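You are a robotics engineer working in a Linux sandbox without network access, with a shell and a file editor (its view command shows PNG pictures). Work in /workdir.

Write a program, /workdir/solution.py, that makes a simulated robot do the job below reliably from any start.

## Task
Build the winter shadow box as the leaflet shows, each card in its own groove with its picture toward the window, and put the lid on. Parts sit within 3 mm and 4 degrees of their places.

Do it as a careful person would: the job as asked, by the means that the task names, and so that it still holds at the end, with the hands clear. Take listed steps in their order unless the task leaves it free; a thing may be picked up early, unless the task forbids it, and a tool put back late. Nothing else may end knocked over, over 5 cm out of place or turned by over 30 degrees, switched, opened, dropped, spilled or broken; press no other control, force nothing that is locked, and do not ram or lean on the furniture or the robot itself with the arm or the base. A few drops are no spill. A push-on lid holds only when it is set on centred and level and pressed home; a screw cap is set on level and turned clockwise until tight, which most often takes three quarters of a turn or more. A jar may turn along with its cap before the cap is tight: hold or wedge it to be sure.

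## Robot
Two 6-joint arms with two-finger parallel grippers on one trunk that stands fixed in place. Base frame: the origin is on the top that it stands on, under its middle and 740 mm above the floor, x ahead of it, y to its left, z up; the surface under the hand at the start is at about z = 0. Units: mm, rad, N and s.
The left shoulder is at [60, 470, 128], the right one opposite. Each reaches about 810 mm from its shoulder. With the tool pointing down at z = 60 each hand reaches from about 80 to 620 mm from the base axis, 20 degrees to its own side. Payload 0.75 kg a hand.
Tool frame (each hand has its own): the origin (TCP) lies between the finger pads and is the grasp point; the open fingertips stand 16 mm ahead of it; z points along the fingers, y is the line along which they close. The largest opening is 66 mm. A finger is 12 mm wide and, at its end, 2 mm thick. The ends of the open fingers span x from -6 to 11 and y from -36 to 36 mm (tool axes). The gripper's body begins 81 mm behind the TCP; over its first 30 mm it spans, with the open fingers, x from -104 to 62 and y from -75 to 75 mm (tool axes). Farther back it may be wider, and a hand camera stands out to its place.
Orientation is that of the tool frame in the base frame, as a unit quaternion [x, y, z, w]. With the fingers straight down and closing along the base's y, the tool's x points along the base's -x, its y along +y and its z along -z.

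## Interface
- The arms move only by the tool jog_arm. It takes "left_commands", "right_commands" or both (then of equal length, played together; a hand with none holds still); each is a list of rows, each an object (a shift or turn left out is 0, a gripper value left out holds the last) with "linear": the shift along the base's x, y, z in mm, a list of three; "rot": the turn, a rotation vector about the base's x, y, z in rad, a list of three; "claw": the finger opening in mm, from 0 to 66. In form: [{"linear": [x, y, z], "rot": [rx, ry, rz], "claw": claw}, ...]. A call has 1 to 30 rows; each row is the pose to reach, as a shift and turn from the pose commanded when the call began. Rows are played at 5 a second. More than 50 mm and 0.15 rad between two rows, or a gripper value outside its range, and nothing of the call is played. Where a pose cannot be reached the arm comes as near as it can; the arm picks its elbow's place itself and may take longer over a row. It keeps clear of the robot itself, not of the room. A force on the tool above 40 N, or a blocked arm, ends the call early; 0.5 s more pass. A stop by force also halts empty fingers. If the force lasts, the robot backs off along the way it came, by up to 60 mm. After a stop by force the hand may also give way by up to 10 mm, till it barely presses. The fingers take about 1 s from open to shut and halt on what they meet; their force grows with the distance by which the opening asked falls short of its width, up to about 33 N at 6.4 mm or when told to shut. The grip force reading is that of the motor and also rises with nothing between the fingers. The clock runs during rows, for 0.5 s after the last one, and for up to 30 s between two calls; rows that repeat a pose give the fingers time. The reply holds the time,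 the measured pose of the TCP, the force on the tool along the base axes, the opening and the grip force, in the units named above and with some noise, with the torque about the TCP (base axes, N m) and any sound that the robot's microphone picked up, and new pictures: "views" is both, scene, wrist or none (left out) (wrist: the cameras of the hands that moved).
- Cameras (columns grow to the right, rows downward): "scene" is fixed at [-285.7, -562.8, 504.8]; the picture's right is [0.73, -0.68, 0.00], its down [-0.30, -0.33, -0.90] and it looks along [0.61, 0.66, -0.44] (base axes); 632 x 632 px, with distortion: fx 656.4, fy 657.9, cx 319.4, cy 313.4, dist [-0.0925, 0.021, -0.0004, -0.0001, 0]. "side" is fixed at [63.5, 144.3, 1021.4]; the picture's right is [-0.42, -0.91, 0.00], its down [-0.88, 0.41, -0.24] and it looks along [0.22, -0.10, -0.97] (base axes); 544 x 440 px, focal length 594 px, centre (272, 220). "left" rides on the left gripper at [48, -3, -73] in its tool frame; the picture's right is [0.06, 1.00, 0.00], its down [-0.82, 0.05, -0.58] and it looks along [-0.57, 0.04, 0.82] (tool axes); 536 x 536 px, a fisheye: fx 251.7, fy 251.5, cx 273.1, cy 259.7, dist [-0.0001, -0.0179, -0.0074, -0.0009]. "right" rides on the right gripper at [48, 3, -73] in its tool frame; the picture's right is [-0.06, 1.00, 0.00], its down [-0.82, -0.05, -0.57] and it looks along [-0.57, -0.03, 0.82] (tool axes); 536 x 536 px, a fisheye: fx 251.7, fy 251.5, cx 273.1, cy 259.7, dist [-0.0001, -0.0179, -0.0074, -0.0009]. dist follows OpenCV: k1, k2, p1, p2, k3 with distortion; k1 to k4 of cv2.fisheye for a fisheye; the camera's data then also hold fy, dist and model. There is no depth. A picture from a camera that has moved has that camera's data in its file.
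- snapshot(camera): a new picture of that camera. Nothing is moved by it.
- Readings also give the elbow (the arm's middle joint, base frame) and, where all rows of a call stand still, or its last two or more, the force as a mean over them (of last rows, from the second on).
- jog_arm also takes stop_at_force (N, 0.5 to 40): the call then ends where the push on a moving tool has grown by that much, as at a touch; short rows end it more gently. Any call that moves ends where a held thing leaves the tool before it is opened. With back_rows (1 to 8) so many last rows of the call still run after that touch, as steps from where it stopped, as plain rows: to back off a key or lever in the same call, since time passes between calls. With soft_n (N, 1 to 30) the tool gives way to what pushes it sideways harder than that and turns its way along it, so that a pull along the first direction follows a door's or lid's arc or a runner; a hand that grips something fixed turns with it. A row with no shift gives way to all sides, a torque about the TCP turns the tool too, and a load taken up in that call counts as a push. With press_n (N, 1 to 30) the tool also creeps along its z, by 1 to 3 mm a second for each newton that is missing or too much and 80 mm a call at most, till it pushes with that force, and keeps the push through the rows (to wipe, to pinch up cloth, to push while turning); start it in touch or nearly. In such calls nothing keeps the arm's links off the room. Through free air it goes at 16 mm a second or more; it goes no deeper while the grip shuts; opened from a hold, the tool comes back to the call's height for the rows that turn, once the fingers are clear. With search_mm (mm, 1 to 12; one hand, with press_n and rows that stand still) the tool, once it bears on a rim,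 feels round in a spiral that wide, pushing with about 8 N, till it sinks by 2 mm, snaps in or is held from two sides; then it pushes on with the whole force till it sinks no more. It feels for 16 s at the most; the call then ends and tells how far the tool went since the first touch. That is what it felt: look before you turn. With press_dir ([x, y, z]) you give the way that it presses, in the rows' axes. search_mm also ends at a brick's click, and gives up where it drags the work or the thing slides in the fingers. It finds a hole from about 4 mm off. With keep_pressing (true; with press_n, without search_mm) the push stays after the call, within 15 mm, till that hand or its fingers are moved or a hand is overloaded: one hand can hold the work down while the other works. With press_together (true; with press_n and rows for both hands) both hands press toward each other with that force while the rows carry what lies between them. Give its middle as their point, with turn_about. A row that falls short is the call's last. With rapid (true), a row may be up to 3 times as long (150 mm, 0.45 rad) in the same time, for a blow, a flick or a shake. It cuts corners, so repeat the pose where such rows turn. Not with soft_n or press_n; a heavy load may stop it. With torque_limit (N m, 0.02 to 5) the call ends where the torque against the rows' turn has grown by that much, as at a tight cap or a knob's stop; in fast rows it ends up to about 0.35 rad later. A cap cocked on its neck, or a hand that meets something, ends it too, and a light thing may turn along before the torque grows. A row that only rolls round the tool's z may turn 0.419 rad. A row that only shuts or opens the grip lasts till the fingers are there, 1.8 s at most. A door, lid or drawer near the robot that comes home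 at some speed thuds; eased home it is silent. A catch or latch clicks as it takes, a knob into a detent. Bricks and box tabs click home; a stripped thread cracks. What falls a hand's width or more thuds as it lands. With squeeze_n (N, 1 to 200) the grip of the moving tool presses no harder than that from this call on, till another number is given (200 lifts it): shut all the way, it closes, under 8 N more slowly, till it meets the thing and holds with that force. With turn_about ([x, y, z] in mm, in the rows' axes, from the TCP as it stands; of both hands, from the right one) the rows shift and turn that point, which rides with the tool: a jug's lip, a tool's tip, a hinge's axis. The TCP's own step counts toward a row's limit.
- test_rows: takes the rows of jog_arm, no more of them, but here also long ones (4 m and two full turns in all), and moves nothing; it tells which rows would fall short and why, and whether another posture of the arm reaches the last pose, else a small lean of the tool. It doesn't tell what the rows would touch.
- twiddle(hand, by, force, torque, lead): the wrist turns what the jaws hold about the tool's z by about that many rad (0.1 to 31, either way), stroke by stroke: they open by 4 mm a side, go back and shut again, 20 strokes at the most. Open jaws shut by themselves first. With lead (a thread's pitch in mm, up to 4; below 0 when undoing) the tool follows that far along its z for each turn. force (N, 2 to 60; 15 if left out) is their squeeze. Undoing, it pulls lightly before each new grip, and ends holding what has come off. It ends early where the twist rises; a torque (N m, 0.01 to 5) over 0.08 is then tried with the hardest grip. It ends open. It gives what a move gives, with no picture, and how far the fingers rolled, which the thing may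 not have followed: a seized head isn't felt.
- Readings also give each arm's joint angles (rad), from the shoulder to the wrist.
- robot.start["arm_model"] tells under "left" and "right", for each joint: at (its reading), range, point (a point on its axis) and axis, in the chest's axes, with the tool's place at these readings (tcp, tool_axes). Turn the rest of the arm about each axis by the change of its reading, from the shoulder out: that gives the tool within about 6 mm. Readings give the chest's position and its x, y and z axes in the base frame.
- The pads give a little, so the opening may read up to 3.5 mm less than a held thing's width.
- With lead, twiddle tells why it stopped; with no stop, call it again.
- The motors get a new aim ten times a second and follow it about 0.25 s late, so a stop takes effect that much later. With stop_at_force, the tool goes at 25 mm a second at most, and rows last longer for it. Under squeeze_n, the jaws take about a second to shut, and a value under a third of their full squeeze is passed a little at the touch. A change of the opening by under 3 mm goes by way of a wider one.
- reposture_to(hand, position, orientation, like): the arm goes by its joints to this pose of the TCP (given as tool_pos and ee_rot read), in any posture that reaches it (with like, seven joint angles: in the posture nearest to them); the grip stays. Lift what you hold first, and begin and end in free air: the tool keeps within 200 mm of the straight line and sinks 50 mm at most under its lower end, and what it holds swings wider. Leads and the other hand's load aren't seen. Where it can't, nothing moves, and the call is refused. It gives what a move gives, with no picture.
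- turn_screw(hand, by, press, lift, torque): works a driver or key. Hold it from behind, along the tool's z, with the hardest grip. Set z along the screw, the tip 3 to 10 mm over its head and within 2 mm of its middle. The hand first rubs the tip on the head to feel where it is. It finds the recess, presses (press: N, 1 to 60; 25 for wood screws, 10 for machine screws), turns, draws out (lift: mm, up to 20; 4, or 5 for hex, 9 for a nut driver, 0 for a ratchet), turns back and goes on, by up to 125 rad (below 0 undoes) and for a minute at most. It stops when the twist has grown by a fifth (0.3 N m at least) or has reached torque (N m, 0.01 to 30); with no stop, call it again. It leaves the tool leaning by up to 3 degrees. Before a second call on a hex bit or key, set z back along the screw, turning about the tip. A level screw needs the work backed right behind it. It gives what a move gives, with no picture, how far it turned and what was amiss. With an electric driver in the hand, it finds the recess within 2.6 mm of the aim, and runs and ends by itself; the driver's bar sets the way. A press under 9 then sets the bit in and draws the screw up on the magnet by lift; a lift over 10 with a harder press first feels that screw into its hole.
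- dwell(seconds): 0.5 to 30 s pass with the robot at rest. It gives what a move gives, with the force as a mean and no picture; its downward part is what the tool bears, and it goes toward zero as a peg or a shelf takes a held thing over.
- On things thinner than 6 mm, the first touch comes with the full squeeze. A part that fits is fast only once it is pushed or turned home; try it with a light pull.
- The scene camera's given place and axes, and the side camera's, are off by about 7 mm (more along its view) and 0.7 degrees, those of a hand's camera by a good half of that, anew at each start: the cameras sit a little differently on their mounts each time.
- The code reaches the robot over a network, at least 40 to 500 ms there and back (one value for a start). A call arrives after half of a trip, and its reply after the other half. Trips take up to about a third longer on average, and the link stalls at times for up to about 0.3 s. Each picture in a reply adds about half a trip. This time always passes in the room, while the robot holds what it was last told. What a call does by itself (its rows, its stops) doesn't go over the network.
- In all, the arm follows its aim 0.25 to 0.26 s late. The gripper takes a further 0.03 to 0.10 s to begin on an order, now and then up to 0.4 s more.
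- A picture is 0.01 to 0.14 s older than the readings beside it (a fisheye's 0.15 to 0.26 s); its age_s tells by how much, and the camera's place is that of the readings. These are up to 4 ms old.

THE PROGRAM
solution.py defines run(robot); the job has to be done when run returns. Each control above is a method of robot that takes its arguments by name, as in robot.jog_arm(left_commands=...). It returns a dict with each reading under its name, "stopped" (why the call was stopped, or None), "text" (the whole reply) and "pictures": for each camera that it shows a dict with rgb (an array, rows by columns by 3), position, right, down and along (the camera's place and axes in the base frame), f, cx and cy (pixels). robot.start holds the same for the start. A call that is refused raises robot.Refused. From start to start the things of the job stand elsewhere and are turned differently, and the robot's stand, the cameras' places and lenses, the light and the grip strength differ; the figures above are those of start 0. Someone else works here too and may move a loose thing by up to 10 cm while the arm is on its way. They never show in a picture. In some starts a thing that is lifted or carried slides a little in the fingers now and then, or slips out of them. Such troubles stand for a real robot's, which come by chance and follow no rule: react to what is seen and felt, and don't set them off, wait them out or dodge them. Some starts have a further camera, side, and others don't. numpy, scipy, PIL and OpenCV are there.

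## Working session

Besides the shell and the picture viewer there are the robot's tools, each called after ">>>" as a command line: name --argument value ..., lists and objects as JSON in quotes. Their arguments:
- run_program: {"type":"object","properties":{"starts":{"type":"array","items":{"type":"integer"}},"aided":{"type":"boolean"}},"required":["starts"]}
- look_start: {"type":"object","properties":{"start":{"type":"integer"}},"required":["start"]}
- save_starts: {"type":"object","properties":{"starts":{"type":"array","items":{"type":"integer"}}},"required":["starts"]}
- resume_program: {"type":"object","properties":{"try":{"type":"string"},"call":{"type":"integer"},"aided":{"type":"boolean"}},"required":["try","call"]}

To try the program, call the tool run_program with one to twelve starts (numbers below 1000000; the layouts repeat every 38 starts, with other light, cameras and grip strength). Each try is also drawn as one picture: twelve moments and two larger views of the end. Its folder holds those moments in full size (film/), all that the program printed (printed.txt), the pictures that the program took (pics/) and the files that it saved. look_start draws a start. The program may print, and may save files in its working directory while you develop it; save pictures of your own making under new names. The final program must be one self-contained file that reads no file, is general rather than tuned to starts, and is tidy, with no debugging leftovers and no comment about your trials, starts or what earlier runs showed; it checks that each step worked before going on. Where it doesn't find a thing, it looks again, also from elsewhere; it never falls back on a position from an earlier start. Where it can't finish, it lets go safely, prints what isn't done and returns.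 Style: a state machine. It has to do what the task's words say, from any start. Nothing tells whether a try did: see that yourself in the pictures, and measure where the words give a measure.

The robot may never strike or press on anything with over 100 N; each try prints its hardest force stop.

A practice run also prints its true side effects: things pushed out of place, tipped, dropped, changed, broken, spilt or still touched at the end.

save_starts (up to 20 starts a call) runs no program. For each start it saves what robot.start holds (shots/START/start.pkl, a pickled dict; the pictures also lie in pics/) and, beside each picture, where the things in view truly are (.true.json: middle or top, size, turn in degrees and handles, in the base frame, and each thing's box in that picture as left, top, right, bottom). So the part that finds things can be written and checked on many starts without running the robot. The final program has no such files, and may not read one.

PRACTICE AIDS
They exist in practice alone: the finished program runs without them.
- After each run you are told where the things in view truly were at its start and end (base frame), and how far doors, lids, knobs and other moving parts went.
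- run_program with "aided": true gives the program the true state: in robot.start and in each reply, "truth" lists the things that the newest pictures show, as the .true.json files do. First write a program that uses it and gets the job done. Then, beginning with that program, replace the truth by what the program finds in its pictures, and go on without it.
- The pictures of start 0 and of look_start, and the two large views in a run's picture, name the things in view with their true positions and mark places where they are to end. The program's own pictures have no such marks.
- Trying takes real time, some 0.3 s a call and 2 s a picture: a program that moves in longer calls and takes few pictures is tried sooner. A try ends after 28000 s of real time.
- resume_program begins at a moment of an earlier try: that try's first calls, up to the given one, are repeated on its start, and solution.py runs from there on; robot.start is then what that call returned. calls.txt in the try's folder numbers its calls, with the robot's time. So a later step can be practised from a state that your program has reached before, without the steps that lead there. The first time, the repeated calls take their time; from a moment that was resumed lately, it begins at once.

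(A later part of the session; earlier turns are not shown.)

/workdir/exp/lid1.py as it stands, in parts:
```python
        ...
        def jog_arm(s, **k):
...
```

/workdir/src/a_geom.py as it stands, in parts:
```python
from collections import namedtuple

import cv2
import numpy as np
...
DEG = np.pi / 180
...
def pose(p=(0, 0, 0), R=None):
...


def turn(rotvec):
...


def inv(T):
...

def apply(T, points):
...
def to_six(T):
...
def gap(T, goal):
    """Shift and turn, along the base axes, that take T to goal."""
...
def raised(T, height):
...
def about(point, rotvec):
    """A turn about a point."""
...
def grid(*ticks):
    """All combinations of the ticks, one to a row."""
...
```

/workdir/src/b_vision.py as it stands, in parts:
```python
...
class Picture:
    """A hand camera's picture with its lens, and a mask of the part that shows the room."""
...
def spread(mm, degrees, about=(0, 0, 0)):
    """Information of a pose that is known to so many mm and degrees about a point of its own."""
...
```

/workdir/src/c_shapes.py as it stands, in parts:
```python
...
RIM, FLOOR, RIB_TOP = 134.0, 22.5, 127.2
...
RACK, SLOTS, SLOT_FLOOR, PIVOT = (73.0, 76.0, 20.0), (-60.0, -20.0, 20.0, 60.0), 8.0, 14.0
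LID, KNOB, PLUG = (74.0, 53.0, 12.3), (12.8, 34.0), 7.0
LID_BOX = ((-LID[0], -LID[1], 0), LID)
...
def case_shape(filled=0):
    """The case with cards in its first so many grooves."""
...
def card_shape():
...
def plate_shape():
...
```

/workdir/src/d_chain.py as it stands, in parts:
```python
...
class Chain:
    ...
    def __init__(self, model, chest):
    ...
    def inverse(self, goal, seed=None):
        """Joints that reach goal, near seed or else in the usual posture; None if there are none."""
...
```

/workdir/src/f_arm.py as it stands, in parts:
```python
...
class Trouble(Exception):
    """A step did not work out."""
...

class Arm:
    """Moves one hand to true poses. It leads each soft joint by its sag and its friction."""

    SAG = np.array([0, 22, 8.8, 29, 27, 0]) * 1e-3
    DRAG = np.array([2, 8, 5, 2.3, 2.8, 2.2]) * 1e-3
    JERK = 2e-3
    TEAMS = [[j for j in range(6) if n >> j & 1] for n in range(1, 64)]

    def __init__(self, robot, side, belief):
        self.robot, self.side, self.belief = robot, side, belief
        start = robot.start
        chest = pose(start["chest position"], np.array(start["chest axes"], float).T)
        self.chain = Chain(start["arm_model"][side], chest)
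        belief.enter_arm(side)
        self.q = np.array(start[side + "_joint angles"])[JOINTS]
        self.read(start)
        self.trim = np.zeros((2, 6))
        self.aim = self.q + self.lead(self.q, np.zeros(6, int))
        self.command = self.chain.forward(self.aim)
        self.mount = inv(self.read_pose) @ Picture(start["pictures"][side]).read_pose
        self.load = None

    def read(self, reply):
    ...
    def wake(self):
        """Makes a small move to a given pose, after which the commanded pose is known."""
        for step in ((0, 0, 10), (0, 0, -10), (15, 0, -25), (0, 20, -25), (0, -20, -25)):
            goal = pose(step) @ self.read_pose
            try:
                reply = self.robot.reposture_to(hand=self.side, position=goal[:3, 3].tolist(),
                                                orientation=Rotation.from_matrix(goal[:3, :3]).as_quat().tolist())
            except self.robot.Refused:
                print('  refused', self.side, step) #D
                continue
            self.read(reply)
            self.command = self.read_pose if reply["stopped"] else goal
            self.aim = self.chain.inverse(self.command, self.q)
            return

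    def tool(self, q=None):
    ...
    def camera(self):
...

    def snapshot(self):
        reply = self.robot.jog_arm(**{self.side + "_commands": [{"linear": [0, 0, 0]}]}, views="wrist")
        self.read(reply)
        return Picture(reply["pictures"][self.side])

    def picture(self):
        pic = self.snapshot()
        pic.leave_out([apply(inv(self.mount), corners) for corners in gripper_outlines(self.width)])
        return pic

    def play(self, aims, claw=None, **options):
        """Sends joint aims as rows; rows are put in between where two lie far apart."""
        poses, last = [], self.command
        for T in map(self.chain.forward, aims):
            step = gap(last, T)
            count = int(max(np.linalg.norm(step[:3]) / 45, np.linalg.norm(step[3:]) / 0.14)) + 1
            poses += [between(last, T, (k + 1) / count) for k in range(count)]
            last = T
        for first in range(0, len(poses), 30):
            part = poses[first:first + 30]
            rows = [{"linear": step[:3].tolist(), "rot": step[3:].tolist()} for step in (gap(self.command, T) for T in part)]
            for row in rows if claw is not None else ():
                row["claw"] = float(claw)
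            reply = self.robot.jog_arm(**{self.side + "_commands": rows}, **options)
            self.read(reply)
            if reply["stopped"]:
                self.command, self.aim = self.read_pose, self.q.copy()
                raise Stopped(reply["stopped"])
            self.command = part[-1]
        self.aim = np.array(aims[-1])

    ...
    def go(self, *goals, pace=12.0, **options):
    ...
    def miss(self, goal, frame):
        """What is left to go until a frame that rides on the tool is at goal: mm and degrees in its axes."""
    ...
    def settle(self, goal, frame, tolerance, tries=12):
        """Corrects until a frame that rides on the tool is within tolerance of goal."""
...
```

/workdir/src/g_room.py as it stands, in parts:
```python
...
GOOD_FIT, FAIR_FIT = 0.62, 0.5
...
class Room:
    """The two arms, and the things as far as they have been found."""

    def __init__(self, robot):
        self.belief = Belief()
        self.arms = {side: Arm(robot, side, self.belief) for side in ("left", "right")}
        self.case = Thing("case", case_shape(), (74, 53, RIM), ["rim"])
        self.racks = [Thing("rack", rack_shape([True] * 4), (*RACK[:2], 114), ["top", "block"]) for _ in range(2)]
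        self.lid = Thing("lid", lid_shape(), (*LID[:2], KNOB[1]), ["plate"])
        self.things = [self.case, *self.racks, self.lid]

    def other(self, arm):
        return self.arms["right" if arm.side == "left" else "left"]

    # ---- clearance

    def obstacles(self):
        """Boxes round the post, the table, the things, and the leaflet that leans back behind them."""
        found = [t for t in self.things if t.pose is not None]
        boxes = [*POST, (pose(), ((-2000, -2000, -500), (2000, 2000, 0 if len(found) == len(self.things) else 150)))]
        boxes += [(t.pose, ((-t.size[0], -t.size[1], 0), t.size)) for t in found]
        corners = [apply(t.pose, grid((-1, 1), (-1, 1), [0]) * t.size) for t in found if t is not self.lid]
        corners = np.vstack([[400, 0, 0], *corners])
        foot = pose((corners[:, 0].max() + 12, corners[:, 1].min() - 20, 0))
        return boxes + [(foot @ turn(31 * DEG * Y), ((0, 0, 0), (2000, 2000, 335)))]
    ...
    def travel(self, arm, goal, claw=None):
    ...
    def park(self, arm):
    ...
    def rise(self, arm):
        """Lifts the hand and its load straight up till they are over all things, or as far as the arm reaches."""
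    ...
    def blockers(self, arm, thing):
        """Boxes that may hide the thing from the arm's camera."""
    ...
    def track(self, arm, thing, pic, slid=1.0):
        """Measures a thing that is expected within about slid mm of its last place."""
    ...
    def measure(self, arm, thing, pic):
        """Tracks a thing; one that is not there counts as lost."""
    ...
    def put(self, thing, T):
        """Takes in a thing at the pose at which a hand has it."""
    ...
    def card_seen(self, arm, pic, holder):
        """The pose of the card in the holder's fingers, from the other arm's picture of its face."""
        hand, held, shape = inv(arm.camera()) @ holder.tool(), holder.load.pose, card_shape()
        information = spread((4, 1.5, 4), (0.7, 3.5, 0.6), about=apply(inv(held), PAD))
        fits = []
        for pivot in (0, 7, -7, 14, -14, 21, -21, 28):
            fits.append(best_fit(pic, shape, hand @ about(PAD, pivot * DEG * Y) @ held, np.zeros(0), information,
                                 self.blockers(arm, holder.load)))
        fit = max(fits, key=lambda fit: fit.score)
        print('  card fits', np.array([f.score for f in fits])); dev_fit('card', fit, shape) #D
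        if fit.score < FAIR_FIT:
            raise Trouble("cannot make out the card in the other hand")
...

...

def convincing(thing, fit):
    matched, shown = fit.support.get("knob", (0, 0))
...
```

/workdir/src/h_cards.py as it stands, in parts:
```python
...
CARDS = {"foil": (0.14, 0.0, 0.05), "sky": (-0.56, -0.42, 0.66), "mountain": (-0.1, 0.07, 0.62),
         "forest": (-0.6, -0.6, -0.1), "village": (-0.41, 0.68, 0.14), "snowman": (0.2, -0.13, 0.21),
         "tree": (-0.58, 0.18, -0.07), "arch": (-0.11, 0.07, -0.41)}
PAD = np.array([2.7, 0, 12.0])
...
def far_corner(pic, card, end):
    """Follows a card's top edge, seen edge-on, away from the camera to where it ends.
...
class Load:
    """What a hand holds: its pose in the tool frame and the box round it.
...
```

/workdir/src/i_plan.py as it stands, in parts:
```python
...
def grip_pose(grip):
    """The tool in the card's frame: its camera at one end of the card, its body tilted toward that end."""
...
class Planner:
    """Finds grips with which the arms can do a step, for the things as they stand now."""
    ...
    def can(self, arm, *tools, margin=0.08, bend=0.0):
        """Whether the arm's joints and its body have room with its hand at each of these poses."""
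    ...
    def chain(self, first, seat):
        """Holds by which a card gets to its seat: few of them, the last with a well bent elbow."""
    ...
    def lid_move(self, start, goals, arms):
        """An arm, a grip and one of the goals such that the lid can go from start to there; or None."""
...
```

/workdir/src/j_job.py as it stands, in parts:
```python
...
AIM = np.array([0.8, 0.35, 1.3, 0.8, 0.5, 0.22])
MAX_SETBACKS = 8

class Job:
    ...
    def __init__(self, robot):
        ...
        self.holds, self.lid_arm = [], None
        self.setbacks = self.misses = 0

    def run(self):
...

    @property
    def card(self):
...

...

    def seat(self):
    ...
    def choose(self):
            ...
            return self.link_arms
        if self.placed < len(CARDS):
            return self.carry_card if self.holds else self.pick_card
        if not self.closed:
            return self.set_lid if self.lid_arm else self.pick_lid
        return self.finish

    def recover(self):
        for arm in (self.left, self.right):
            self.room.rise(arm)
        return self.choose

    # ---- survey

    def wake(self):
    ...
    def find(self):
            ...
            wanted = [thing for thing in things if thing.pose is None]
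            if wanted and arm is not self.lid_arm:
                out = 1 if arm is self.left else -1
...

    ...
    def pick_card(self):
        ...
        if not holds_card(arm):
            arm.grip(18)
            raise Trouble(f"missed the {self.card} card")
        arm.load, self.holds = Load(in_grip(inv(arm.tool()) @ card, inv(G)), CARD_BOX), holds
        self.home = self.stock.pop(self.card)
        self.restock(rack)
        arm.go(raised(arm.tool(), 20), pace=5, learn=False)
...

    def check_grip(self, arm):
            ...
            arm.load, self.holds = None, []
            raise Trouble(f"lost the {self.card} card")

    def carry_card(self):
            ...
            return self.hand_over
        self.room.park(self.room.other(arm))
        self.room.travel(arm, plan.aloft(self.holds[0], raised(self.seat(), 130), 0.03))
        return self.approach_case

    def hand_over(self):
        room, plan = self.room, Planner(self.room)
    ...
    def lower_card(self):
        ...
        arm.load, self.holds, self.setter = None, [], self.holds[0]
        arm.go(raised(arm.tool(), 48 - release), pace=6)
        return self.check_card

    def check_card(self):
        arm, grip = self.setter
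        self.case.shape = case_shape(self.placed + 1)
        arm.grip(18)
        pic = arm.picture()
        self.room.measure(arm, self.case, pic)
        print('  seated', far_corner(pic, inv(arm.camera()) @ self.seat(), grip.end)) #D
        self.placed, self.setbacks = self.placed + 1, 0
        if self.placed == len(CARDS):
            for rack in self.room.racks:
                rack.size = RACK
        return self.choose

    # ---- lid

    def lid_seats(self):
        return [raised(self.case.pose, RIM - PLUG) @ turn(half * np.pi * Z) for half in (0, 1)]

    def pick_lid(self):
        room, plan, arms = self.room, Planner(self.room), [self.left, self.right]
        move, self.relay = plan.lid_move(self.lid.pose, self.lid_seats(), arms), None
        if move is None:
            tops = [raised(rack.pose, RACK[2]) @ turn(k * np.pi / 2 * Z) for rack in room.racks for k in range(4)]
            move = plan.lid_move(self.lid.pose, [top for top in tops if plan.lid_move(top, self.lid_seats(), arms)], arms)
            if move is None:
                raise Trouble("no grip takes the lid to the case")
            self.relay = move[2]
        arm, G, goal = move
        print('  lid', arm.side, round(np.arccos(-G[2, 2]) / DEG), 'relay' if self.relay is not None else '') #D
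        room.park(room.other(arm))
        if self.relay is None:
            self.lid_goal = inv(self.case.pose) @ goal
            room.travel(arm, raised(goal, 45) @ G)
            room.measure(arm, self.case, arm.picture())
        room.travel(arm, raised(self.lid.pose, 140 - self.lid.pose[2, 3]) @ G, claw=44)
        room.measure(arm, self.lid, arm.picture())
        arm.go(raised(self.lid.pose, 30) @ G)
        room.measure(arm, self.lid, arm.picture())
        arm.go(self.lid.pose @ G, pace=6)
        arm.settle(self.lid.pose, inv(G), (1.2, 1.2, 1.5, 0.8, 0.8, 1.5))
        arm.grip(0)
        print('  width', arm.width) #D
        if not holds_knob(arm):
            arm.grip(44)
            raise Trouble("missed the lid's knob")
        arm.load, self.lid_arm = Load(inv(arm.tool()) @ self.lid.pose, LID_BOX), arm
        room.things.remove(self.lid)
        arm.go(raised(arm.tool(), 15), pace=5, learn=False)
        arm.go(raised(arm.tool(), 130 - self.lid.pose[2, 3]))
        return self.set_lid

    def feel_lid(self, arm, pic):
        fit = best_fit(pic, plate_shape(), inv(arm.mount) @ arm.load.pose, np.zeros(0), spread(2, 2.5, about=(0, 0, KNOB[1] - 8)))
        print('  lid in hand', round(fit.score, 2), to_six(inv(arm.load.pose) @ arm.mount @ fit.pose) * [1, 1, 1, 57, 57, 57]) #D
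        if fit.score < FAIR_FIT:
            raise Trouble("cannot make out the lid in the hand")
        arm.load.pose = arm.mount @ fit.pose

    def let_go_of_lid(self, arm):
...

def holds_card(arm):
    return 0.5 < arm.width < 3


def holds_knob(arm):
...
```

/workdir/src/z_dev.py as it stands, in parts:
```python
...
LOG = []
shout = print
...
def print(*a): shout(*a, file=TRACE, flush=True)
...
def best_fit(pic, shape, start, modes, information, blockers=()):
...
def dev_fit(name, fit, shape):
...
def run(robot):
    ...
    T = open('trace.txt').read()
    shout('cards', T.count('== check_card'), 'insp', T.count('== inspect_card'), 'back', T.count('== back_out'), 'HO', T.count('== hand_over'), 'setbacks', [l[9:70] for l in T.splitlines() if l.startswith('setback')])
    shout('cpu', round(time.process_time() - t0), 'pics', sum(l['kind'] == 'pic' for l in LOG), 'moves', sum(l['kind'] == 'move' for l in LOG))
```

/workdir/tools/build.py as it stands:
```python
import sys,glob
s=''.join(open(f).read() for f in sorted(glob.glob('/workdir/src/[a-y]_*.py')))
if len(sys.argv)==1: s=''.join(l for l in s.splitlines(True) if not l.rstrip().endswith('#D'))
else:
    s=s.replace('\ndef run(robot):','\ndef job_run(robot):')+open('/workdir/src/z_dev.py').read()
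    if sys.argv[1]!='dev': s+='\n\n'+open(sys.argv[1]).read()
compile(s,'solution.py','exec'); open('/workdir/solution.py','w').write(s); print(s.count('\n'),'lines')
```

```bash
cd /workdir && cat > tools/ed.py <<'EOF'
def sub(p,a,b):
    p='/workdir/src/'+p+'.py'; s=open(p).read(); assert s.count(a)==1,(p,a,s.count(a)); open(p,'w').write(s.replace(a,b))
def cut(p,a,b,new):
    p='/workdir/src/'+p+'.py'; s=open(p).read(); i=s.index(a); j=len(s) if b is None else s.index(b,i); open(p,'w').write(s[:i]+new+s[j:])
EOF
cd tools && python3 - <<'EOF'
from ed import *
j='j_job'
sub('c_shapes','(12.8, 34.0), 7.0','(12.8, 34.0), 6.0')
cut(j,'    def check_card(self):','    # ---- lid','''    def check_card(self):
        """Looks along the card's top edge to see that it is down; pushes it down if that does not show."""
        arm, grip = self.setter
        self.case.shape = case_shape(self.placed + 1)
        arm.grip(18)
        pic = arm.picture()
        self.room.measure(arm, self.case, pic)
        ends = far_corner(pic, inv(arm.camera()) @ self.seat(), grip.end)
        print('  seated', ends) #D
        high = ends is not None and ends[0] > 3
        if self.pushes < 2 and (high or ends is None and self.pushes == 0):
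            return self.push_card
        if high:
            raise Stuck(f"the {self.card} card does not go down in its groove")
        self.placed, self.setter = self.placed + 1, None
        self.setbacks = self.misses = self.pushes = 0
        if self.placed == len(CARDS):
            for rack in self.room.racks:
                rack.size = RACK
        return self.choose

    def push_card(self):
        arm, grip = self.setter
        above, touch = arm.tool(), self.seat() @ grip_pose(grip._replace(depth=0))
        self.pushes += 1
        arm.grip(0)
        arm.settle(raised(touch, 25), np.eye(4), (2, 0.8, 2, 1, 1, 1))
        arm.go(raised(touch, -2), pace=3, learn=False)
        arm.go(above, pace=6)
        return self.check_card

''')
cut(j,'    def pick_lid(self):','def holds_card','''    def pick_lid(self):
        """Takes the lid by its knob: for the case, or for an empty rack from where the other arm can take it."""
        room, plan, arms = self.room, Planner(self.room), [self.left, self.right]
        base, move = self.case, plan.lid_move(self.lid.pose, self.lid_seats(), arms)
        for rack in room.racks:
            if move is None:
                tops = [raised(rack.pose, RACK[2]) @ turn(k * np.pi / 2 * Z) for k in range(4)]
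                tops = [top for top in tops if plan.lid_move(top, self.lid_seats(), arms)]
                base, move = rack, plan.lid_move(self.lid.pose, tops, arms)
        if move is None:
            raise Trouble("no grip takes the lid to the case")
        arm, G, goal = move
        print('  lid', arm.side, round(np.arccos(-G[2, 2]) / DEG), base.name) #D
        self.errand = Errand(arm, G, base, inv(base.pose) @ goal)
        room.park(room.other(arm))
        if self.lid.pose[2, 3] < RIM / 2:
            room.travel(arm, raised(goal, 45 if base is self.case else 110) @ G)
            room.measure(arm, base, arm.picture())
        room.travel(arm, raised(self.lid.pose, max(140 - self.lid.pose[2, 3], 45)) @ G, claw=44)
        room.measure(arm, self.lid, arm.picture())
        arm.go(raised(self.lid.pose, 30) @ G)
        room.measure(arm, self.lid, arm.picture())
        arm.go(self.lid.pose @ G, pace=6)
        arm.settle(self.lid.pose, inv(G), (1.2, 1.2, 1.5, 0.8, 0.8, 1.5))
        arm.grip(0)
        print('  width', arm.width) #D
        if not holds_knob(arm):
            arm.grip(44)
            raise Trouble("missed the lid's knob")
        arm.load = Load(inv(arm.tool()) @ self.lid.pose, LID_BOX)
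        room.things.remove(self.lid)
        arm.go(raised(arm.tool(), 15), pace=5, learn=False)
        room.rise(arm)
        return self.set_lid

    def lid_goal(self, height):
        return raised(self.errand.base.pose @ self.errand.place, height)

    def watch_lid(self):
        """Measures how the lid hangs in the fingers, and what shows of the place that it goes to."""
        room, arm = self.room, self.errand.arm
        if not holds_knob(arm):
            self.lid.last, self.lid.pose, arm.load = arm.tool() @ arm.load.pose, None, None
            room.things.append(self.lid)
            raise Trouble("lost the lid")
        pic, knob = arm.picture(), (0, 0, KNOB[1] - 8)
        fit = swivel_fit(pic, plate_shape(), inv(arm.mount), arm.load.pose, knob, spread(2, 2.5, about=knob), (0, 6, -6, 12, -12))
        print('  lid in hand', round(fit.score, 2), to_six(inv(arm.load.pose) @ arm.mount @ fit.pose) * [1, 1, 1, 57, 57, 57]); dev_fit('plate', fit, plate_shape()) #D
        if fit.score < FAIR_FIT:
            raise Trouble("cannot make out the lid in the hand")
        arm.load.pose = arm.mount @ fit.pose
        room.track(arm, self.errand.base, pic)

    def set_lid(self):
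        """Holds the lid centred and level over its place, lowers it till it bears, and lets go."""
        room, arm = self.room, self.errand.arm
        room.park(room.other(arm))
        room.travel(arm, self.lid_goal(45) @ inv(arm.load.pose))
        self.watch_lid()
        arm.go(self.lid_goal(18) @ inv(arm.load.pose), pace=8)
        for _ in range(3):
            self.watch_lid()
            print('  aim', arm.miss(self.lid_goal(11), arm.load.pose)) #D
            if (np.abs(arm.miss(self.lid_goal(11), arm.load.pose)) < 1.6 * LID_AIM).all():
                break
            arm.settle(self.lid_goal(11), arm.load.pose, LID_AIM)
        for height in (3, -1):
            arm.go(self.lid_goal(height) @ inv(arm.load.pose), pace=3, learn=False)
            print('  down', height, arm.miss(self.lid_goal(0), arm.load.pose), arm.force) #D
            if arm.miss(self.lid_goal(height), arm.load.pose)[2] < -2:
                break
        arm.grip(44)
        arm.load = None
        room.things.append(self.lid)
        room.put(self.lid, self.lid_goal(0))
        arm.go(raised(arm.tool(), 35), pace=8)
        return self.press_lid if self.errand.base is self.case else self.choose

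    def press_lid(self):
        """Presses on the knob with the shut fingertips."""
        room, arm, G = self.room, self.errand.arm, self.errand.grip
        room.measure(arm, self.lid, arm.picture())
        above, touch = arm.tool(), raised(self.lid.pose, 16) @ G
        print('  lid on case', to_six(inv(self.lid_goal(0)) @ self.lid.pose) * [1, 1, 1, 57, 57, 57]) #D
        arm.grip(0)
        arm.go(raised(touch, 3), raised(touch, -9), pace=4, learn=False)
        print('  pressed', gap(touch, arm.tool())[:3], arm.force) #D
        arm.go(raised(touch, 8), above, pace=6, learn=False)
        arm.grip(44)
        return self.check_lid

    def check_lid(self):
        """The lid is on when none of its corners stands proud of its seat."""
        room, arm = self.room, self.errand.arm
        room.put(self.lid, self.lid.pose)
        room.measure(arm, self.lid, arm.picture())
        corners = apply(inv(self.lid_goal(0)) @ self.lid.pose, grid((-1, 1), (-1, 1), [0]) * LID)
        print('  lid on case', to_six(inv(self.lid_goal(0)) @ self.lid.pose) * [1, 1, 1, 57, 57, 57], corners[:, 2]) #D
        if corners[:, 2].max() > 3.5:
            raise Trouble("the lid is not home")
        self.closed = True
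        return self.choose

    # ---- the end

    def resting_places(self):
        """Where what is held could be set down: a card in a free slot, the lid where it lay."""
        if not self.holds:
            return [self.lid.pose]
        return [rack.pose @ pose((0, SLOTS[k], SLOT_FLOOR)) @ turn(half * np.pi * Z)
                for rack in self.room.racks if rack.pose is not None
                for k in range(len(SLOTS)) if (rack, k) not in self.stock.values() for half in (0, 1)]

    def set_down(self, arm):
        """Takes the arm's load over a resting place if it can, lowers it till it bears, and lets go."""
        with suppress(Trouble):
            self.room.rise(arm)
            plan, G = Planner(self.room), inv(arm.load.pose)
            for place in self.resting_places():
                if plan.can(arm, place @ G, raised(place, 140) @ G):
                    self.room.travel(arm, raised(place, 140) @ G)
                    arm.go(raised(place, 18) @ G, pace=8)
                    arm.settle(raised(place, 16), arm.load.pose, AIM)
                    break
        with suppress(Trouble):
            goal = arm.tool()
            while gap(goal, arm.tool())[2] < 5 and apply(goal @ arm.load.pose, arm.load.outline)[:, 2].min() > -3:
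                goal = raised(goal, -5)
                arm.go(goal, pace=3, learn=False)
        with suppress(Trouble):
            arm.load = None
            arm.grip(arm.width + 16)

    def finish(self):
        """Frees the hands, takes them clear, and tells what is not done."""
        for arm in (self.left, self.right):
            if arm.load is not None:
                self.set_down(arm)
            with suppress(Trouble):
                self.room.rise(arm)
                self.room.park(arm)
        undone = [f"the {card} card" for card in list(CARDS)[self.placed:]] + ["the lid"] * (not self.closed)
        print("Not done: " + ", ".join(undone) if undone else "The shadow box is built and closed.")
        return None


''')
cut(j,'    def __init__(self, robot):','    @property','''    def __init__(self, robot):
        self.room = Room(robot)
        self.left, self.right = self.room.arms.values()
        self.case, self.lid = self.room.case, self.room.lid
        self.faced, self.stock, self.linked = False, None, False
        self.placed, self.closed = 0, False
        self.holds, self.setter, self.errand = [], None, None
        self.setbacks = self.misses = self.pushes = 0

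    def run(self):
        state = self.wake
        while state is not None:
            try:
                print('==', state.__name__, self.placed) #D
                state = state()
            except Trouble as trouble:
                print(f"setback: {trouble}")
                self.setbacks += 1
                state = self.finish if isinstance(trouble, Stuck) or self.setbacks > MAX_SETBACKS else self.recover

''')
sub(j,'''        if self.placed < len(CARDS):
''','''        if self.setter is not None:
            return self.check_card
        if self.placed < len(CARDS):
''')
sub(j,'self.set_lid if self.lid_arm else self.pick_lid','self.pick_lid if self.lid in self.room.things else self.set_lid')
sub(j,'if wanted and arm is not self.lid_arm:','if wanted and (arm.load is None or self.holds):')
sub(j,'''            self.room.rise(arm)
        return self.choose''','''            self.room.rise(arm)
            if not arm.in_step:
                arm.wake()
        return self.choose''')
sub(j,'''        arm.grip(18)
        pic = arm.picture()
        self.room.measure(arm, self.case, pic)
        ends''','''        self.room.park(self.room.other(arm))
        self.room.travel(arm, raised(self.seat(), 48) @ grip_pose(grip), claw=18)
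        pic = arm.picture()
        self.room.measure(arm, self.case, pic)
        ends''')
sub(j,'''        above, touch = arm.tool(), self.seat() @ grip_pose(grip._replace(depth=0))''','''        touch = self.seat() @ grip_pose(grip._replace(depth=0))''')
sub(j,'''        arm.go(above, pace=6)
        return self.check_card''','''        arm.go(raised(touch, 25), pace=6)
        return self.check_card''')
sub(j,'arm.go(raised(arm.tool(), 48 - release), pace=6)','arm.go(raised(arm.tool(), 40 - release), pace=6)')
sub(j,'MAX_SETBACKS = 8','LID_AIM = np.array([0.6, 0.6, 1.3, 0.5, 0.5, 0.35])\nMAX_SETBACKS = 8\nErrand = namedtuple("Errand", "arm grip base place")')
sub(j,'''        self.home = self.stock.pop(self.card)
''','''        del self.stock[self.card]
''')
sub(j,'''            raise Trouble(f"lost the {self.card} card")''','''            raise Stuck(f"lost the {self.card} card")''')
sub(j,'''        self.misses = 0
        return self.carry_card''','''        return self.carry_card''')
sub('a_geom','from collections import namedtuple\n','from collections import namedtuple\nfrom contextlib import suppress\n')
f='f_arm'
sub(f,'''class Arm:''','''class Stuck(Trouble):
    """Trying again would not help."""


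class Arm:''')
sub(f,'        self.load = None\n','        self.load, self.in_step = None, False\n')
sub(f,'''            self.aim = self.chain.inverse(self.command, self.q)
''','''            self.aim, self.in_step = self.chain.inverse(self.command, self.q), not reply["stopped"]
''')
sub(f,'self.command, self.aim = self.read_pose, self.q.copy()','self.command, self.aim, self.in_step = self.read_pose, self.q.copy(), False')
sub(f,'''            reply = self.robot.jog_arm(**{self.side + "_commands": rows}, **options)
            self.read(reply)
''','''            reply = self.jog(rows, **options)
''')
cut(f,'    def snapshot(self):','    def picture','''    def jog(self, rows, **options):
        try:
            reply = self.robot.jog_arm(**{self.side + "_commands": rows}, **options)
        except self.robot.Refused as refusal:
            raise Trouble(f"a move was refused: {refusal}") from None
        self.read(reply)
        return reply

    def snapshot(self):
        return Picture(self.jog([{"linear": [0, 0, 0]}], views="wrist")["pictures"][self.side])

''')
g='g_room'
cut(g,'        hand, held, shape = inv(arm.camera())','        if fit.score < FAIR_FIT:','''        held = holder.load.pose
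        pad = apply(inv(held), PAD)
        fit = swivel_fit(pic, card_shape(), inv(arm.camera()) @ holder.tool(), held, pad,
                         spread((4, 1.5, 4), (0.7, 3.5, 0.6), about=pad), (0, 7, -7, 14, -14, 21, -21, 28),
                         self.blockers(arm, holder.load))
        print('  card fit', round(fit.score, 2)); dev_fit('card', fit, card_shape()) #D
''')
sub(g,'def convincing(','''def swivel_fit(pic, shape, hand, held, pivot, information, angles, blockers=()):
    """The best fit of a held thing that may have swivelled between the pads, about a point of its own."""
    starts = [hand @ about(apply(held, pivot), angle * DEG * Y) @ held for angle in angles]
    return max((best_fit(pic, shape, start, np.zeros(0), information, blockers) for start in starts),
               key=lambda fit: fit.score)


def convincing(''')
sub('z_dev',"shout('cards', T.count('== check_card'),","shout(T.splitlines()[-1][:60], '| push', T.count('== push_card'),")
sub('z_dev',"    shout('cpu', round(time.process_time() - t0), 'pics', sum(l['kind'] == 'pic' for l in LOG), 'moves', sum(l['kind'] == 'move' for l in LOG))\n","")
EOF
cd .. && python3 tools/build.py dev
```

```text
1971 lines
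```

>>> run_program --starts '[2,3,8,15]' --aided true

```text
start 2: the program ran to its end; ended at 567 s after 321 calls; force stops 0; side effects: none; picture: runs/018_start2/film.png
truly, at the start (base frame, mm): shadow box case middle [254.0, 87.0, 67.0], turned -87.0 degrees; foil card middle [375.0, 285.0, 61.0], turned -120.0 degrees; sky card middle [263.0, -87.0, 61.0], turned -90.0 degrees; mountain card middle [271.0, 346.0, 61.0], turned -120.0 degrees; forest card middle [343.0, -87.0, 61.0], turned -90.0 degrees; village card middle [340.0, 306.0, 61.0], turned -120.0 degrees; snowman card middle [224.0, -87.0, 61.0], turned -90.0 degrees; tree card middle [304.0, -87.0, 61.0], turned -90.0 degrees; arch card middle [306.0, 326.0, 61.0], turned -120.0 degrees; shadow box lid middle [350.0, -259.0, 17.0], turned -8.0 degrees; slotted rack middle [282.0, -87.0, 10.0], turned -90.0 degrees; slotted rack middle [325.0, 315.0, 10.0], turned -120.0 degrees; leaflet middle [555.0, 26.0, 131.0], turned -93.0 degrees; lock bar middle [337.0, -374.0, 10.0], turned -90.0 degrees; letter u block middle [222.0, -381.0, 12.0], turned -93.0 degrees; letter e block middle [376.0, -442.0, 12.0], turned -87.0 degrees
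truly, at the end (base frame, mm): shadow box case middle [254.0, 89.0, 67.0], turned -87.0 degrees; foil card middle [292.0, 91.0, 75.0], turned -87.0 degrees; sky card middle [281.0, 91.0, 75.0], turned -87.0 degrees; mountain card middle [270.0, 90.0, 75.0], turned -87.0 degrees; forest card middle [259.0, 90.0, 75.0], turned -87.0 degrees; village card middle [249.0, 89.0, 75.0], turned -87.0 degrees; snowman card middle [238.0, 88.0, 75.0], turned -87.0 degrees; tree card middle [227.0, 87.0, 75.0], turned -87.0 degrees; arch card middle [216.0, 87.0, 75.0], turned -87.0 degrees; shadow box lid middle [254.0, 89.0, 145.0], turned -86.0 degrees; letter i block middle [220.0, -504.0, 12.0], turned -90.0 degrees; letter e block middle [301.0, -500.0, 12.0], turned -92.0 degrees; letter r block middle [222.0, -443.0, 12.0], turned -97.0 degrees; spacing block middle [297.0, -443.0, 9.0], turned -95.0 degrees; letter h block middle [377.0, -501.0, 12.0], turned -91.0 degrees; letter u block middle [222.0, -381.0, 12.0], turned -93.0 degrees
The shadow box is built and closed. | push 0 insp 2 back 0 HO 0 setbacks []

start 3: the program ran to its end; ended at 273 s after 108 calls; force stops 0; side effects: none; picture: runs/018_start3/film.png
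truly, at the start (base frame, mm): shadow box case middle [399.0, 145.0, 67.0], turned 21.0 degrees; foil card middle [294.0, 331.0, 61.0], turned -105.0 degrees; sky card middle [272.0, -26.0, 61.0], turned -90.0 degrees; mountain card middle [178.0, 362.0, 61.0], turned -105.0 degrees; forest card middle [352.0, -26.0, 61.0], turned -90.0 degrees; village card middle [255.0, 341.0, 61.0], turned -105.0 degrees; snowman card middle [232.0, -27.0, 61.0], turned -90.0 degrees; tree card middle [312.0, -26.0, 61.0], turned -90.0 degrees; arch card middle [216.0, 351.0, 61.0], turned -105.0 degrees; shadow box lid middle [335.0, -210.0, 17.0], turned -105.0 degrees; slotted rack middle [291.0, -26.0, 10.0], turned -90.0 degrees; slotted rack middle [237.0, 346.0, 10.0], turned -105.0 degrees; letter u block middle [272.0, -331.0, 12.0], turned -93.0 degrees; leaflet middle [626.0, 70.0, 131.0], turned -90.0 degrees; lock bar middle [387.0, -324.0, 10.0], turned -90.0 degrees; letter r block middle [272.0, -393.0, 12.0], turned -97.0 degrees
truly, at the end (base frame, mm): shadow box case middle [399.0, 145.0, 67.0], turned 21.0 degrees; foil card middle [296.0, 330.0, 66.0], turned -105.0 degrees; sky card middle [272.0, -26.0, 61.0], turned -90.0 degrees; mountain card middle [180.0, 361.0, 61.0], turned -105.0 degrees; forest card middle [352.0, -26.0, 61.0], turned -90.0 degrees; village card middle [257.0, 341.0, 61.0], turned -105.0 degrees; snowman card middle [232.0, -27.0, 61.0], turned -90.0 degrees; tree card middle [312.0, -26.0, 61.0], turned -90.0 degrees; arch card middle [217.0, 351.0, 61.0], turned -105.0 degrees; shadow box lid middle [335.0, -210.0, 17.0], turned -105.0 degrees; letter i block middle [270.0, -454.0, 12.0], turned -90.0 degrees; letter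 r block middle [272.0, -393.0, 12.0], turned -97.0 degrees; letter e block middle [352.0, -450.0, 12.0], turned -92.0 degrees; steel chase middle [312.0, -610.0, 8.0], turned -90.0 degrees; spacing block middle [347.0, -393.0, 9.0], turned -95.0 degrees; slotted rack middle [237.0, 346.0, 10.0], turned -105.0 degrees
Not done: the foil card, the sky card, the mountain card, th | push 0 insp 9 back 0 HO 0 setbacks ['cannot make out the card in the other hand', 'cannot make out the card in the other hand', 'cannot make out the card in the other hand', 'cannot make out the card in the other hand', 'cannot make out the card in the other hand', 'cannot make out the card in the other hand', 'cannot make out the card in the other hand', 'cannot make out the card in the other hand', 'cannot make out the card in the other hand']

start 8: the program ran to its end; ended at 942 s after 439 calls; force stops 0; side effects: none; picture: runs/018_start8/film.png
truly, at the start (base frame, mm): shadow box case middle [211.0, 98.0, 67.0], turned 106.0 degrees; foil card middle [349.0, 293.0, 61.0], turned -102.0 degrees; sky card middle [212.0, -95.0, 61.0], turned -86.0 degrees; mountain card middle [232.0, 319.0, 61.0], turned -102.0 degrees; forest card middle [292.0, -90.0, 61.0], turned -86.0 degrees; village card middle [310.0, 301.0, 61.0], turned -102.0 degrees; snowman card middle [172.0, -98.0, 61.0], turned -86.0 degrees; tree card middle [252.0, -92.0, 61.0], turned -86.0 degrees; arch card middle [271.0, 310.0, 61.0], turned -102.0 degrees; shadow box lid middle [268.0, -260.0, 17.0], turned -17.0 degrees; slotted rack middle [231.0, -94.0, 10.0], turned -86.0 degrees; slotted rack middle [292.0, 305.0, 10.0], turned -102.0 degrees; leaflet middle [556.0, 171.0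, 131.0], turned -88.0 degrees; lock bar middle [337.0, -374.0, 10.0], turned -90.0 degrees; letter u block middle [222.0, -381.0, 12.0], turned -93.0 degrees; letter e block middle [376.0, -442.0, 12.0], turned -87.0 degrees
truly, at the end (base frame, mm): shadow box case middle [211.0, 98.0, 67.0], turned 106.0 degrees; foil card middle [174.0, 87.0, 75.0], turned 106.0 degrees; sky card middle [184.0, 90.0, 75.0], turned 106.0 degrees; mountain card middle [195.0, 93.0, 75.0], turned 106.0 degrees; forest card middle [206.0, 96.0, 75.0], turned 106.0 degrees; village card middle [216.0, 99.0, 75.0], turned 106.0 degrees; snowman card middle [227.0, 102.0, 75.0], turned 106.0 degrees; tree card middle [237.0, 105.0, 75.0], turned 105.0 degrees; arch card middle [249.0, 108.0, 75.0], turned 106.0 degrees; shadow box lid middle [211.0, 99.0, 145.0], turned -74.0 degrees; letter i block middle [220.0, -504.0, 12.0], turned -90.0 degrees; letter e block middle [302.0, -500.0, 12.0], turned -92.0 degrees; letter r block middle [222.0, -443.0, 12.0], turned -97.0 degrees; spacing block middle [297.0, -443.0, 9.0], turned -95.0 degrees; letter u block middle [222.0, -381.0, 12.0], turned -93.0 degrees; letter h block middle [377.0, -501.0, 12.0], turned -91.0 degrees
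The shadow box is built and closed. | push 0 insp 4 back 1 HO 4 setbacks ['the lid is not home']

start 15: the program ran to its end; ended at 416 s after 116 calls; force stops 0; side effects: none; picture: runs/018_start15/film.png
truly, at the start (base frame, mm): shadow box case middle [174.0, 96.0, 66.0], turned -175.0 degrees; foil card middle [248.0, 303.0, 61.0], turned -89.0 degrees; sky card middle [184.0, -93.0, 61.0], turned -77.0 degrees; mountain card middle [128.0, 300.0, 61.0], turned -89.0 degrees; forest card middle [262.0, -76.0, 61.0], turned -77.0 degrees; village card middle [208.0, 302.0, 61.0], turned -89.0 degrees; snowman card middle [145.0, -102.0, 61.0], turned -77.0 degrees; tree card middle [223.0, -84.0, 61.0], turned -77.0 degrees; arch card middle [168.0, 301.0, 61.0], turned -89.0 degrees; shadow box lid middle [330.0, -262.0, 17.0], turned -167.0 degrees; slotted rack middle [202.0, -89.0, 10.0], turned -77.0 degrees; leaflet middle [561.0, 120.0, 131.0], turned -86.0 degrees; slotted rack middle [189.0, 301.0, 10.0], turned -89.0 degrees; lock bar middle [337.0, -374.0, 10.0], turned -90.0 degrees; letter u block middle [222.0, -381.0, 12.0], turned -93.0 degrees
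truly, at the end (base frame, mm): shadow box case middle [174.0, 96.0, 66.0], turned -175.0 degrees; foil card middle [248.0, 303.0, 61.0], turned -89.0 degrees; sky card middle [184.0, -93.0, 61.0], turned -77.0 degrees; mountain card middle [128.0, 300.0, 61.0], turned -89.0 degrees; forest card middle [262.0, -76.0, 61.0], turned -77.0 degrees; village card middle [208.0, 302.0, 61.0], turned -89.0 degrees; snowman card middle [145.0, -102.0, 61.0], turned -77.0 degrees; tree card middle [223.0, -84.0, 61.0], turned -77.0 degrees; arch card middle [168.0, 301.0, 61.0], turned -89.0 degrees; shadow box lid middle [330.0, -262.0, 17.0], turned -167.0 degrees; letter i block middle [220.0, -504.0, 12.0], turned -90.0 degrees; letter e block middle [301.0, -500.0, 12.0], turned -92.0 degrees; letter r block middle [222.0, -443.0, 12.0], turned -97.0 degrees; spacing block middle [297.0, -443.0, 9.0], turned -95.0 degrees; letter u block middle [222.0, -381.0, 12.0], turned -93.0 degrees; letter h block middle [377.0, -501.0, 12.0], turned -91.0 degrees
Not done: the foil card, the sky card, the mountain card, th | push 0 insp 0 back 0 HO 0 setbacks ['the case is not where it was', 'the case is not where it was', 'the rack is not where it was', 'the rack is not where it was', 'the case is not where it was', 'the case is not where it was', 'the rack is not where it was', 'the case is not where it was', 'the case is not where it was']
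```

```bash
cd /workdir && ls && wc -l src/*.py && cat runs/018_start15/trace.txt | head -80
```

```text
exp
pics
runs
shots
solution.py
src
src_old1
src_old2
start0
tools
v
   94 src/a_geom.py
  287 src/b_vision.py
  108 src/c_shapes.py
   81 src/d_chain.py
  129 src/e_belief.py
  185 src/f_arm.py
  276 src/g_room.py
   77 src/h_cards.py
  142 src/i_plan.py
  542 src/j_job.py
   50 src/z_dev.py
 1971 total
== wake 0
  refused right (0, 0, 10)
== choose 0
== find 0
  pic2 l case 0.59 miss [-11.92   0.83 -10.37  -0.35  -5.08  -0.02] sur 5 at [159.2  83.3  -0.6] 6.7 
  pic3 l case 0.73 miss [-4.25  6.86 -0.39 -0.12 -0.01  0.42] sur 4 at [158.2  88.   -0.7] 3.8 
  pic4 l rack 0.85 miss [ 0.36 -2.13  1.42  1.07  0.18 -0.  ] sur 1 at [178.1 292.5  -0.4] 90.4 [ 1.8 -1.9  1.8  0.9]
  pic5 l rack 0.68 miss [ 0.28  2.33  2.99 -0.49 -0.09  0.36] sur 4 at [176.1 295.3   0.3] 90.8 [ 1.3  1.4 -0.8  1.3]
  pic8 l rack 0.75 miss [ 0.32 -3.27  1.69  1.63  0.16 -0.  ] sur 3 at [185.5 -94.9  -0.3] 101.8 [ 0.3  0.6 -1.  -4.9]
  pic9 l rack 0.74 miss [ 1.24 -0.74  2.2   0.08 -0.21  0.18] sur 3 at [183.7 -94.7   0.2] 101.6 [-0.6 -1.1 -1.  -5. ]
  pic10 r lid 0.86 miss [-0.27  0.95  1.88 -1.59 -0.45 -0.01] sur 0 at [ 333.1 -257.4   -0.5] 15.6 
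  pic11 r lid 0.87 miss [-2.66 -1.3  -1.15  0.06 -0.2  -0.38] sur 2 at [ 331.6 -260.    -0.4] 14.1 
== choose 0
== find_window 0
  pic12 l case 0.63 miss [ 1.14  0.02 -0.66 -0.25 -0.32  0.16] sur 2 at [158.9  89.5  -2.1] 3.6 
  pic13 l case 0.63 miss [ 0.17  0.    0.09  0.23  0.02 -0.06] sur 1 at [159.2  89.7  -2.1] 3.6 
  votes -80
== choose 0
== sort_cards 0
  pic14 l rack 0.76 miss [-0.77 -0.76 -0.25  0.59 -0.    0.21] sur 2 at [178.1 295.    0.5] -89.5 [-1.5 -5.  -4.9 -1.8]
  pic15 l rack 0.81 miss [ 0.23 -1.3  -0.1   0.04 -0.05 -0.04] sur 1 at [183.  -95.6   0.1] -78.5 [ 2.9 -0.5  0.3  0.6]
  cards [2 7 4 0 5 1 6 3] [0.02 0.03 0.03 0.04 0.01 0.02 0.04 0.03]
== choose 0
== link_arms 0
  pic16 r rack 0.52 miss [ -2.75 -17.35  -0.85   0.1   -0.58   1.71] sur 3 at [177.4 -97.    0. ] -79.1 [-0.2  1.   0.9 -1.8]
setback: the case is not where it was
== recover 0
== choose 0
== find 0
  pic18 l case 0.69 miss [ 2.33 -0.4  -1.16  0.17  0.99 -0.  ] sur 2 at [155.1  88.7  -1.2] -176.9 
  pic19 l case 0.75 miss [-0.1   0.09 -0.15 -0.22  0.37 -0.09] sur 2 at [155.5  88.9  -1.2] -177.0 
== choose 0
== link_arms 0
  pic20 r rack 0.50 miss [ 0.52 -1.68 -0.21 -0.21 -0.05  0.01] sur 2 at [176.8 -97.1   0.2] -79.1 [ 2.6  0.2  2.2 -0.1]
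setback: the case is not where it was
== recover 0
== choose 0
== find 0
  pic22 l case 0.71 miss [ 2.22 -0.31 -0.4   0.13  0.95 -0.  ] sur 2 at [154.6  89.   -0.7] -177.1 
  pic23 l case 0.75 miss [-0.11  0.42 -0.55 -0.07  0.29  0.14] sur 2 at [155.   88.7  -1. ] -177.1 
== choose 0
== link_arms 0
setback: the rack is not where it was
== recover 0
== choose 0
== find 0
  pic25 l rack 0.66 miss [-1.75  1.42 -0.02 -0.71 -0.87 -0.01] sur 2 at [177.  -96.5  -0.5] -78.9 [ 5.   2.9  0.6 -0.4]
  pic26 l rack 0.65 miss [ 1.28  0.44  1.52 -0.12  0.49 -0.05] sur 3 at [177.1 -96.9   0.2] -78.9 [ 2.4  2.5  2.3 -0.5]
== choose 0
== link_arms 0
setback: the rack is not where it was
== recover 0
== choose 0
== find 0
  pic28 l rack 0.67 miss [-1.12  1.25  0.41 -0.62 -0.56 -0.  ] sur 1 at [177.7 -96.3  -0.3] -78.8 [ 5.2  2.8  0.7 -0.6]
  pic29 l rack 0.64 miss [ 1.56 -0.99  1.19 -0.01  0.24 -0.17] sur 2 at [177.2 -97.1   0.2] -78.9 [ 2.6  2.8  2.6 -4.1]
== choose 0
== link_arms 0
  pic30 r rack 0.50 miss [ 0.31 -1.25 -0.25  0.06  0.1  -0.19] sur 1 at [176.5 -97.3   0.1] -79.0 [-1.6  0.6  2.9  0.4]
setback: the case is not where it was
== recover 0
== choose 0
== find 0
  pic32 l case 0.71 miss [ 2.29 -0.27 -0.9   0.11  0.97 -0.  ] sur 2 at [154.7  88.5  -1.1] -177.0 
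  pic33 l case 0.74 miss [ 0.2   0.51 -0.31 -0.16  0.3   0.  ] sur 1 at [154.9  88.3  -1.2] -177.0 
== choose 0
== link_arms 0
  pic34 r rack 0.51 miss [ 0.12 -0.52 -0.38  0.06  0.03 -0.16] sur 1 at [176.1 -97.3   0.1] -79.0 [-0.5  0.3  2.6  0.2]
setback: the case is not where it was
== recover 0
== choose 0
== find 0
  pic36 l case 0.70 miss [ 1.84 -0.25 -1.02  0.11  0.78 -0.  ] sur 2 at [153.9  88.3  -1.2] -177.1 
  pic37 l case 0.75 miss [-0.23  0.24 -0.11 -0.16  0.32 -0.1 ] sur 1 at [154.4  88.3  -1.2] -177.1 
== choose 0
== link_arms 0
setback: the rack is not where it was
== recover 0
== choose 0
== find 0
```

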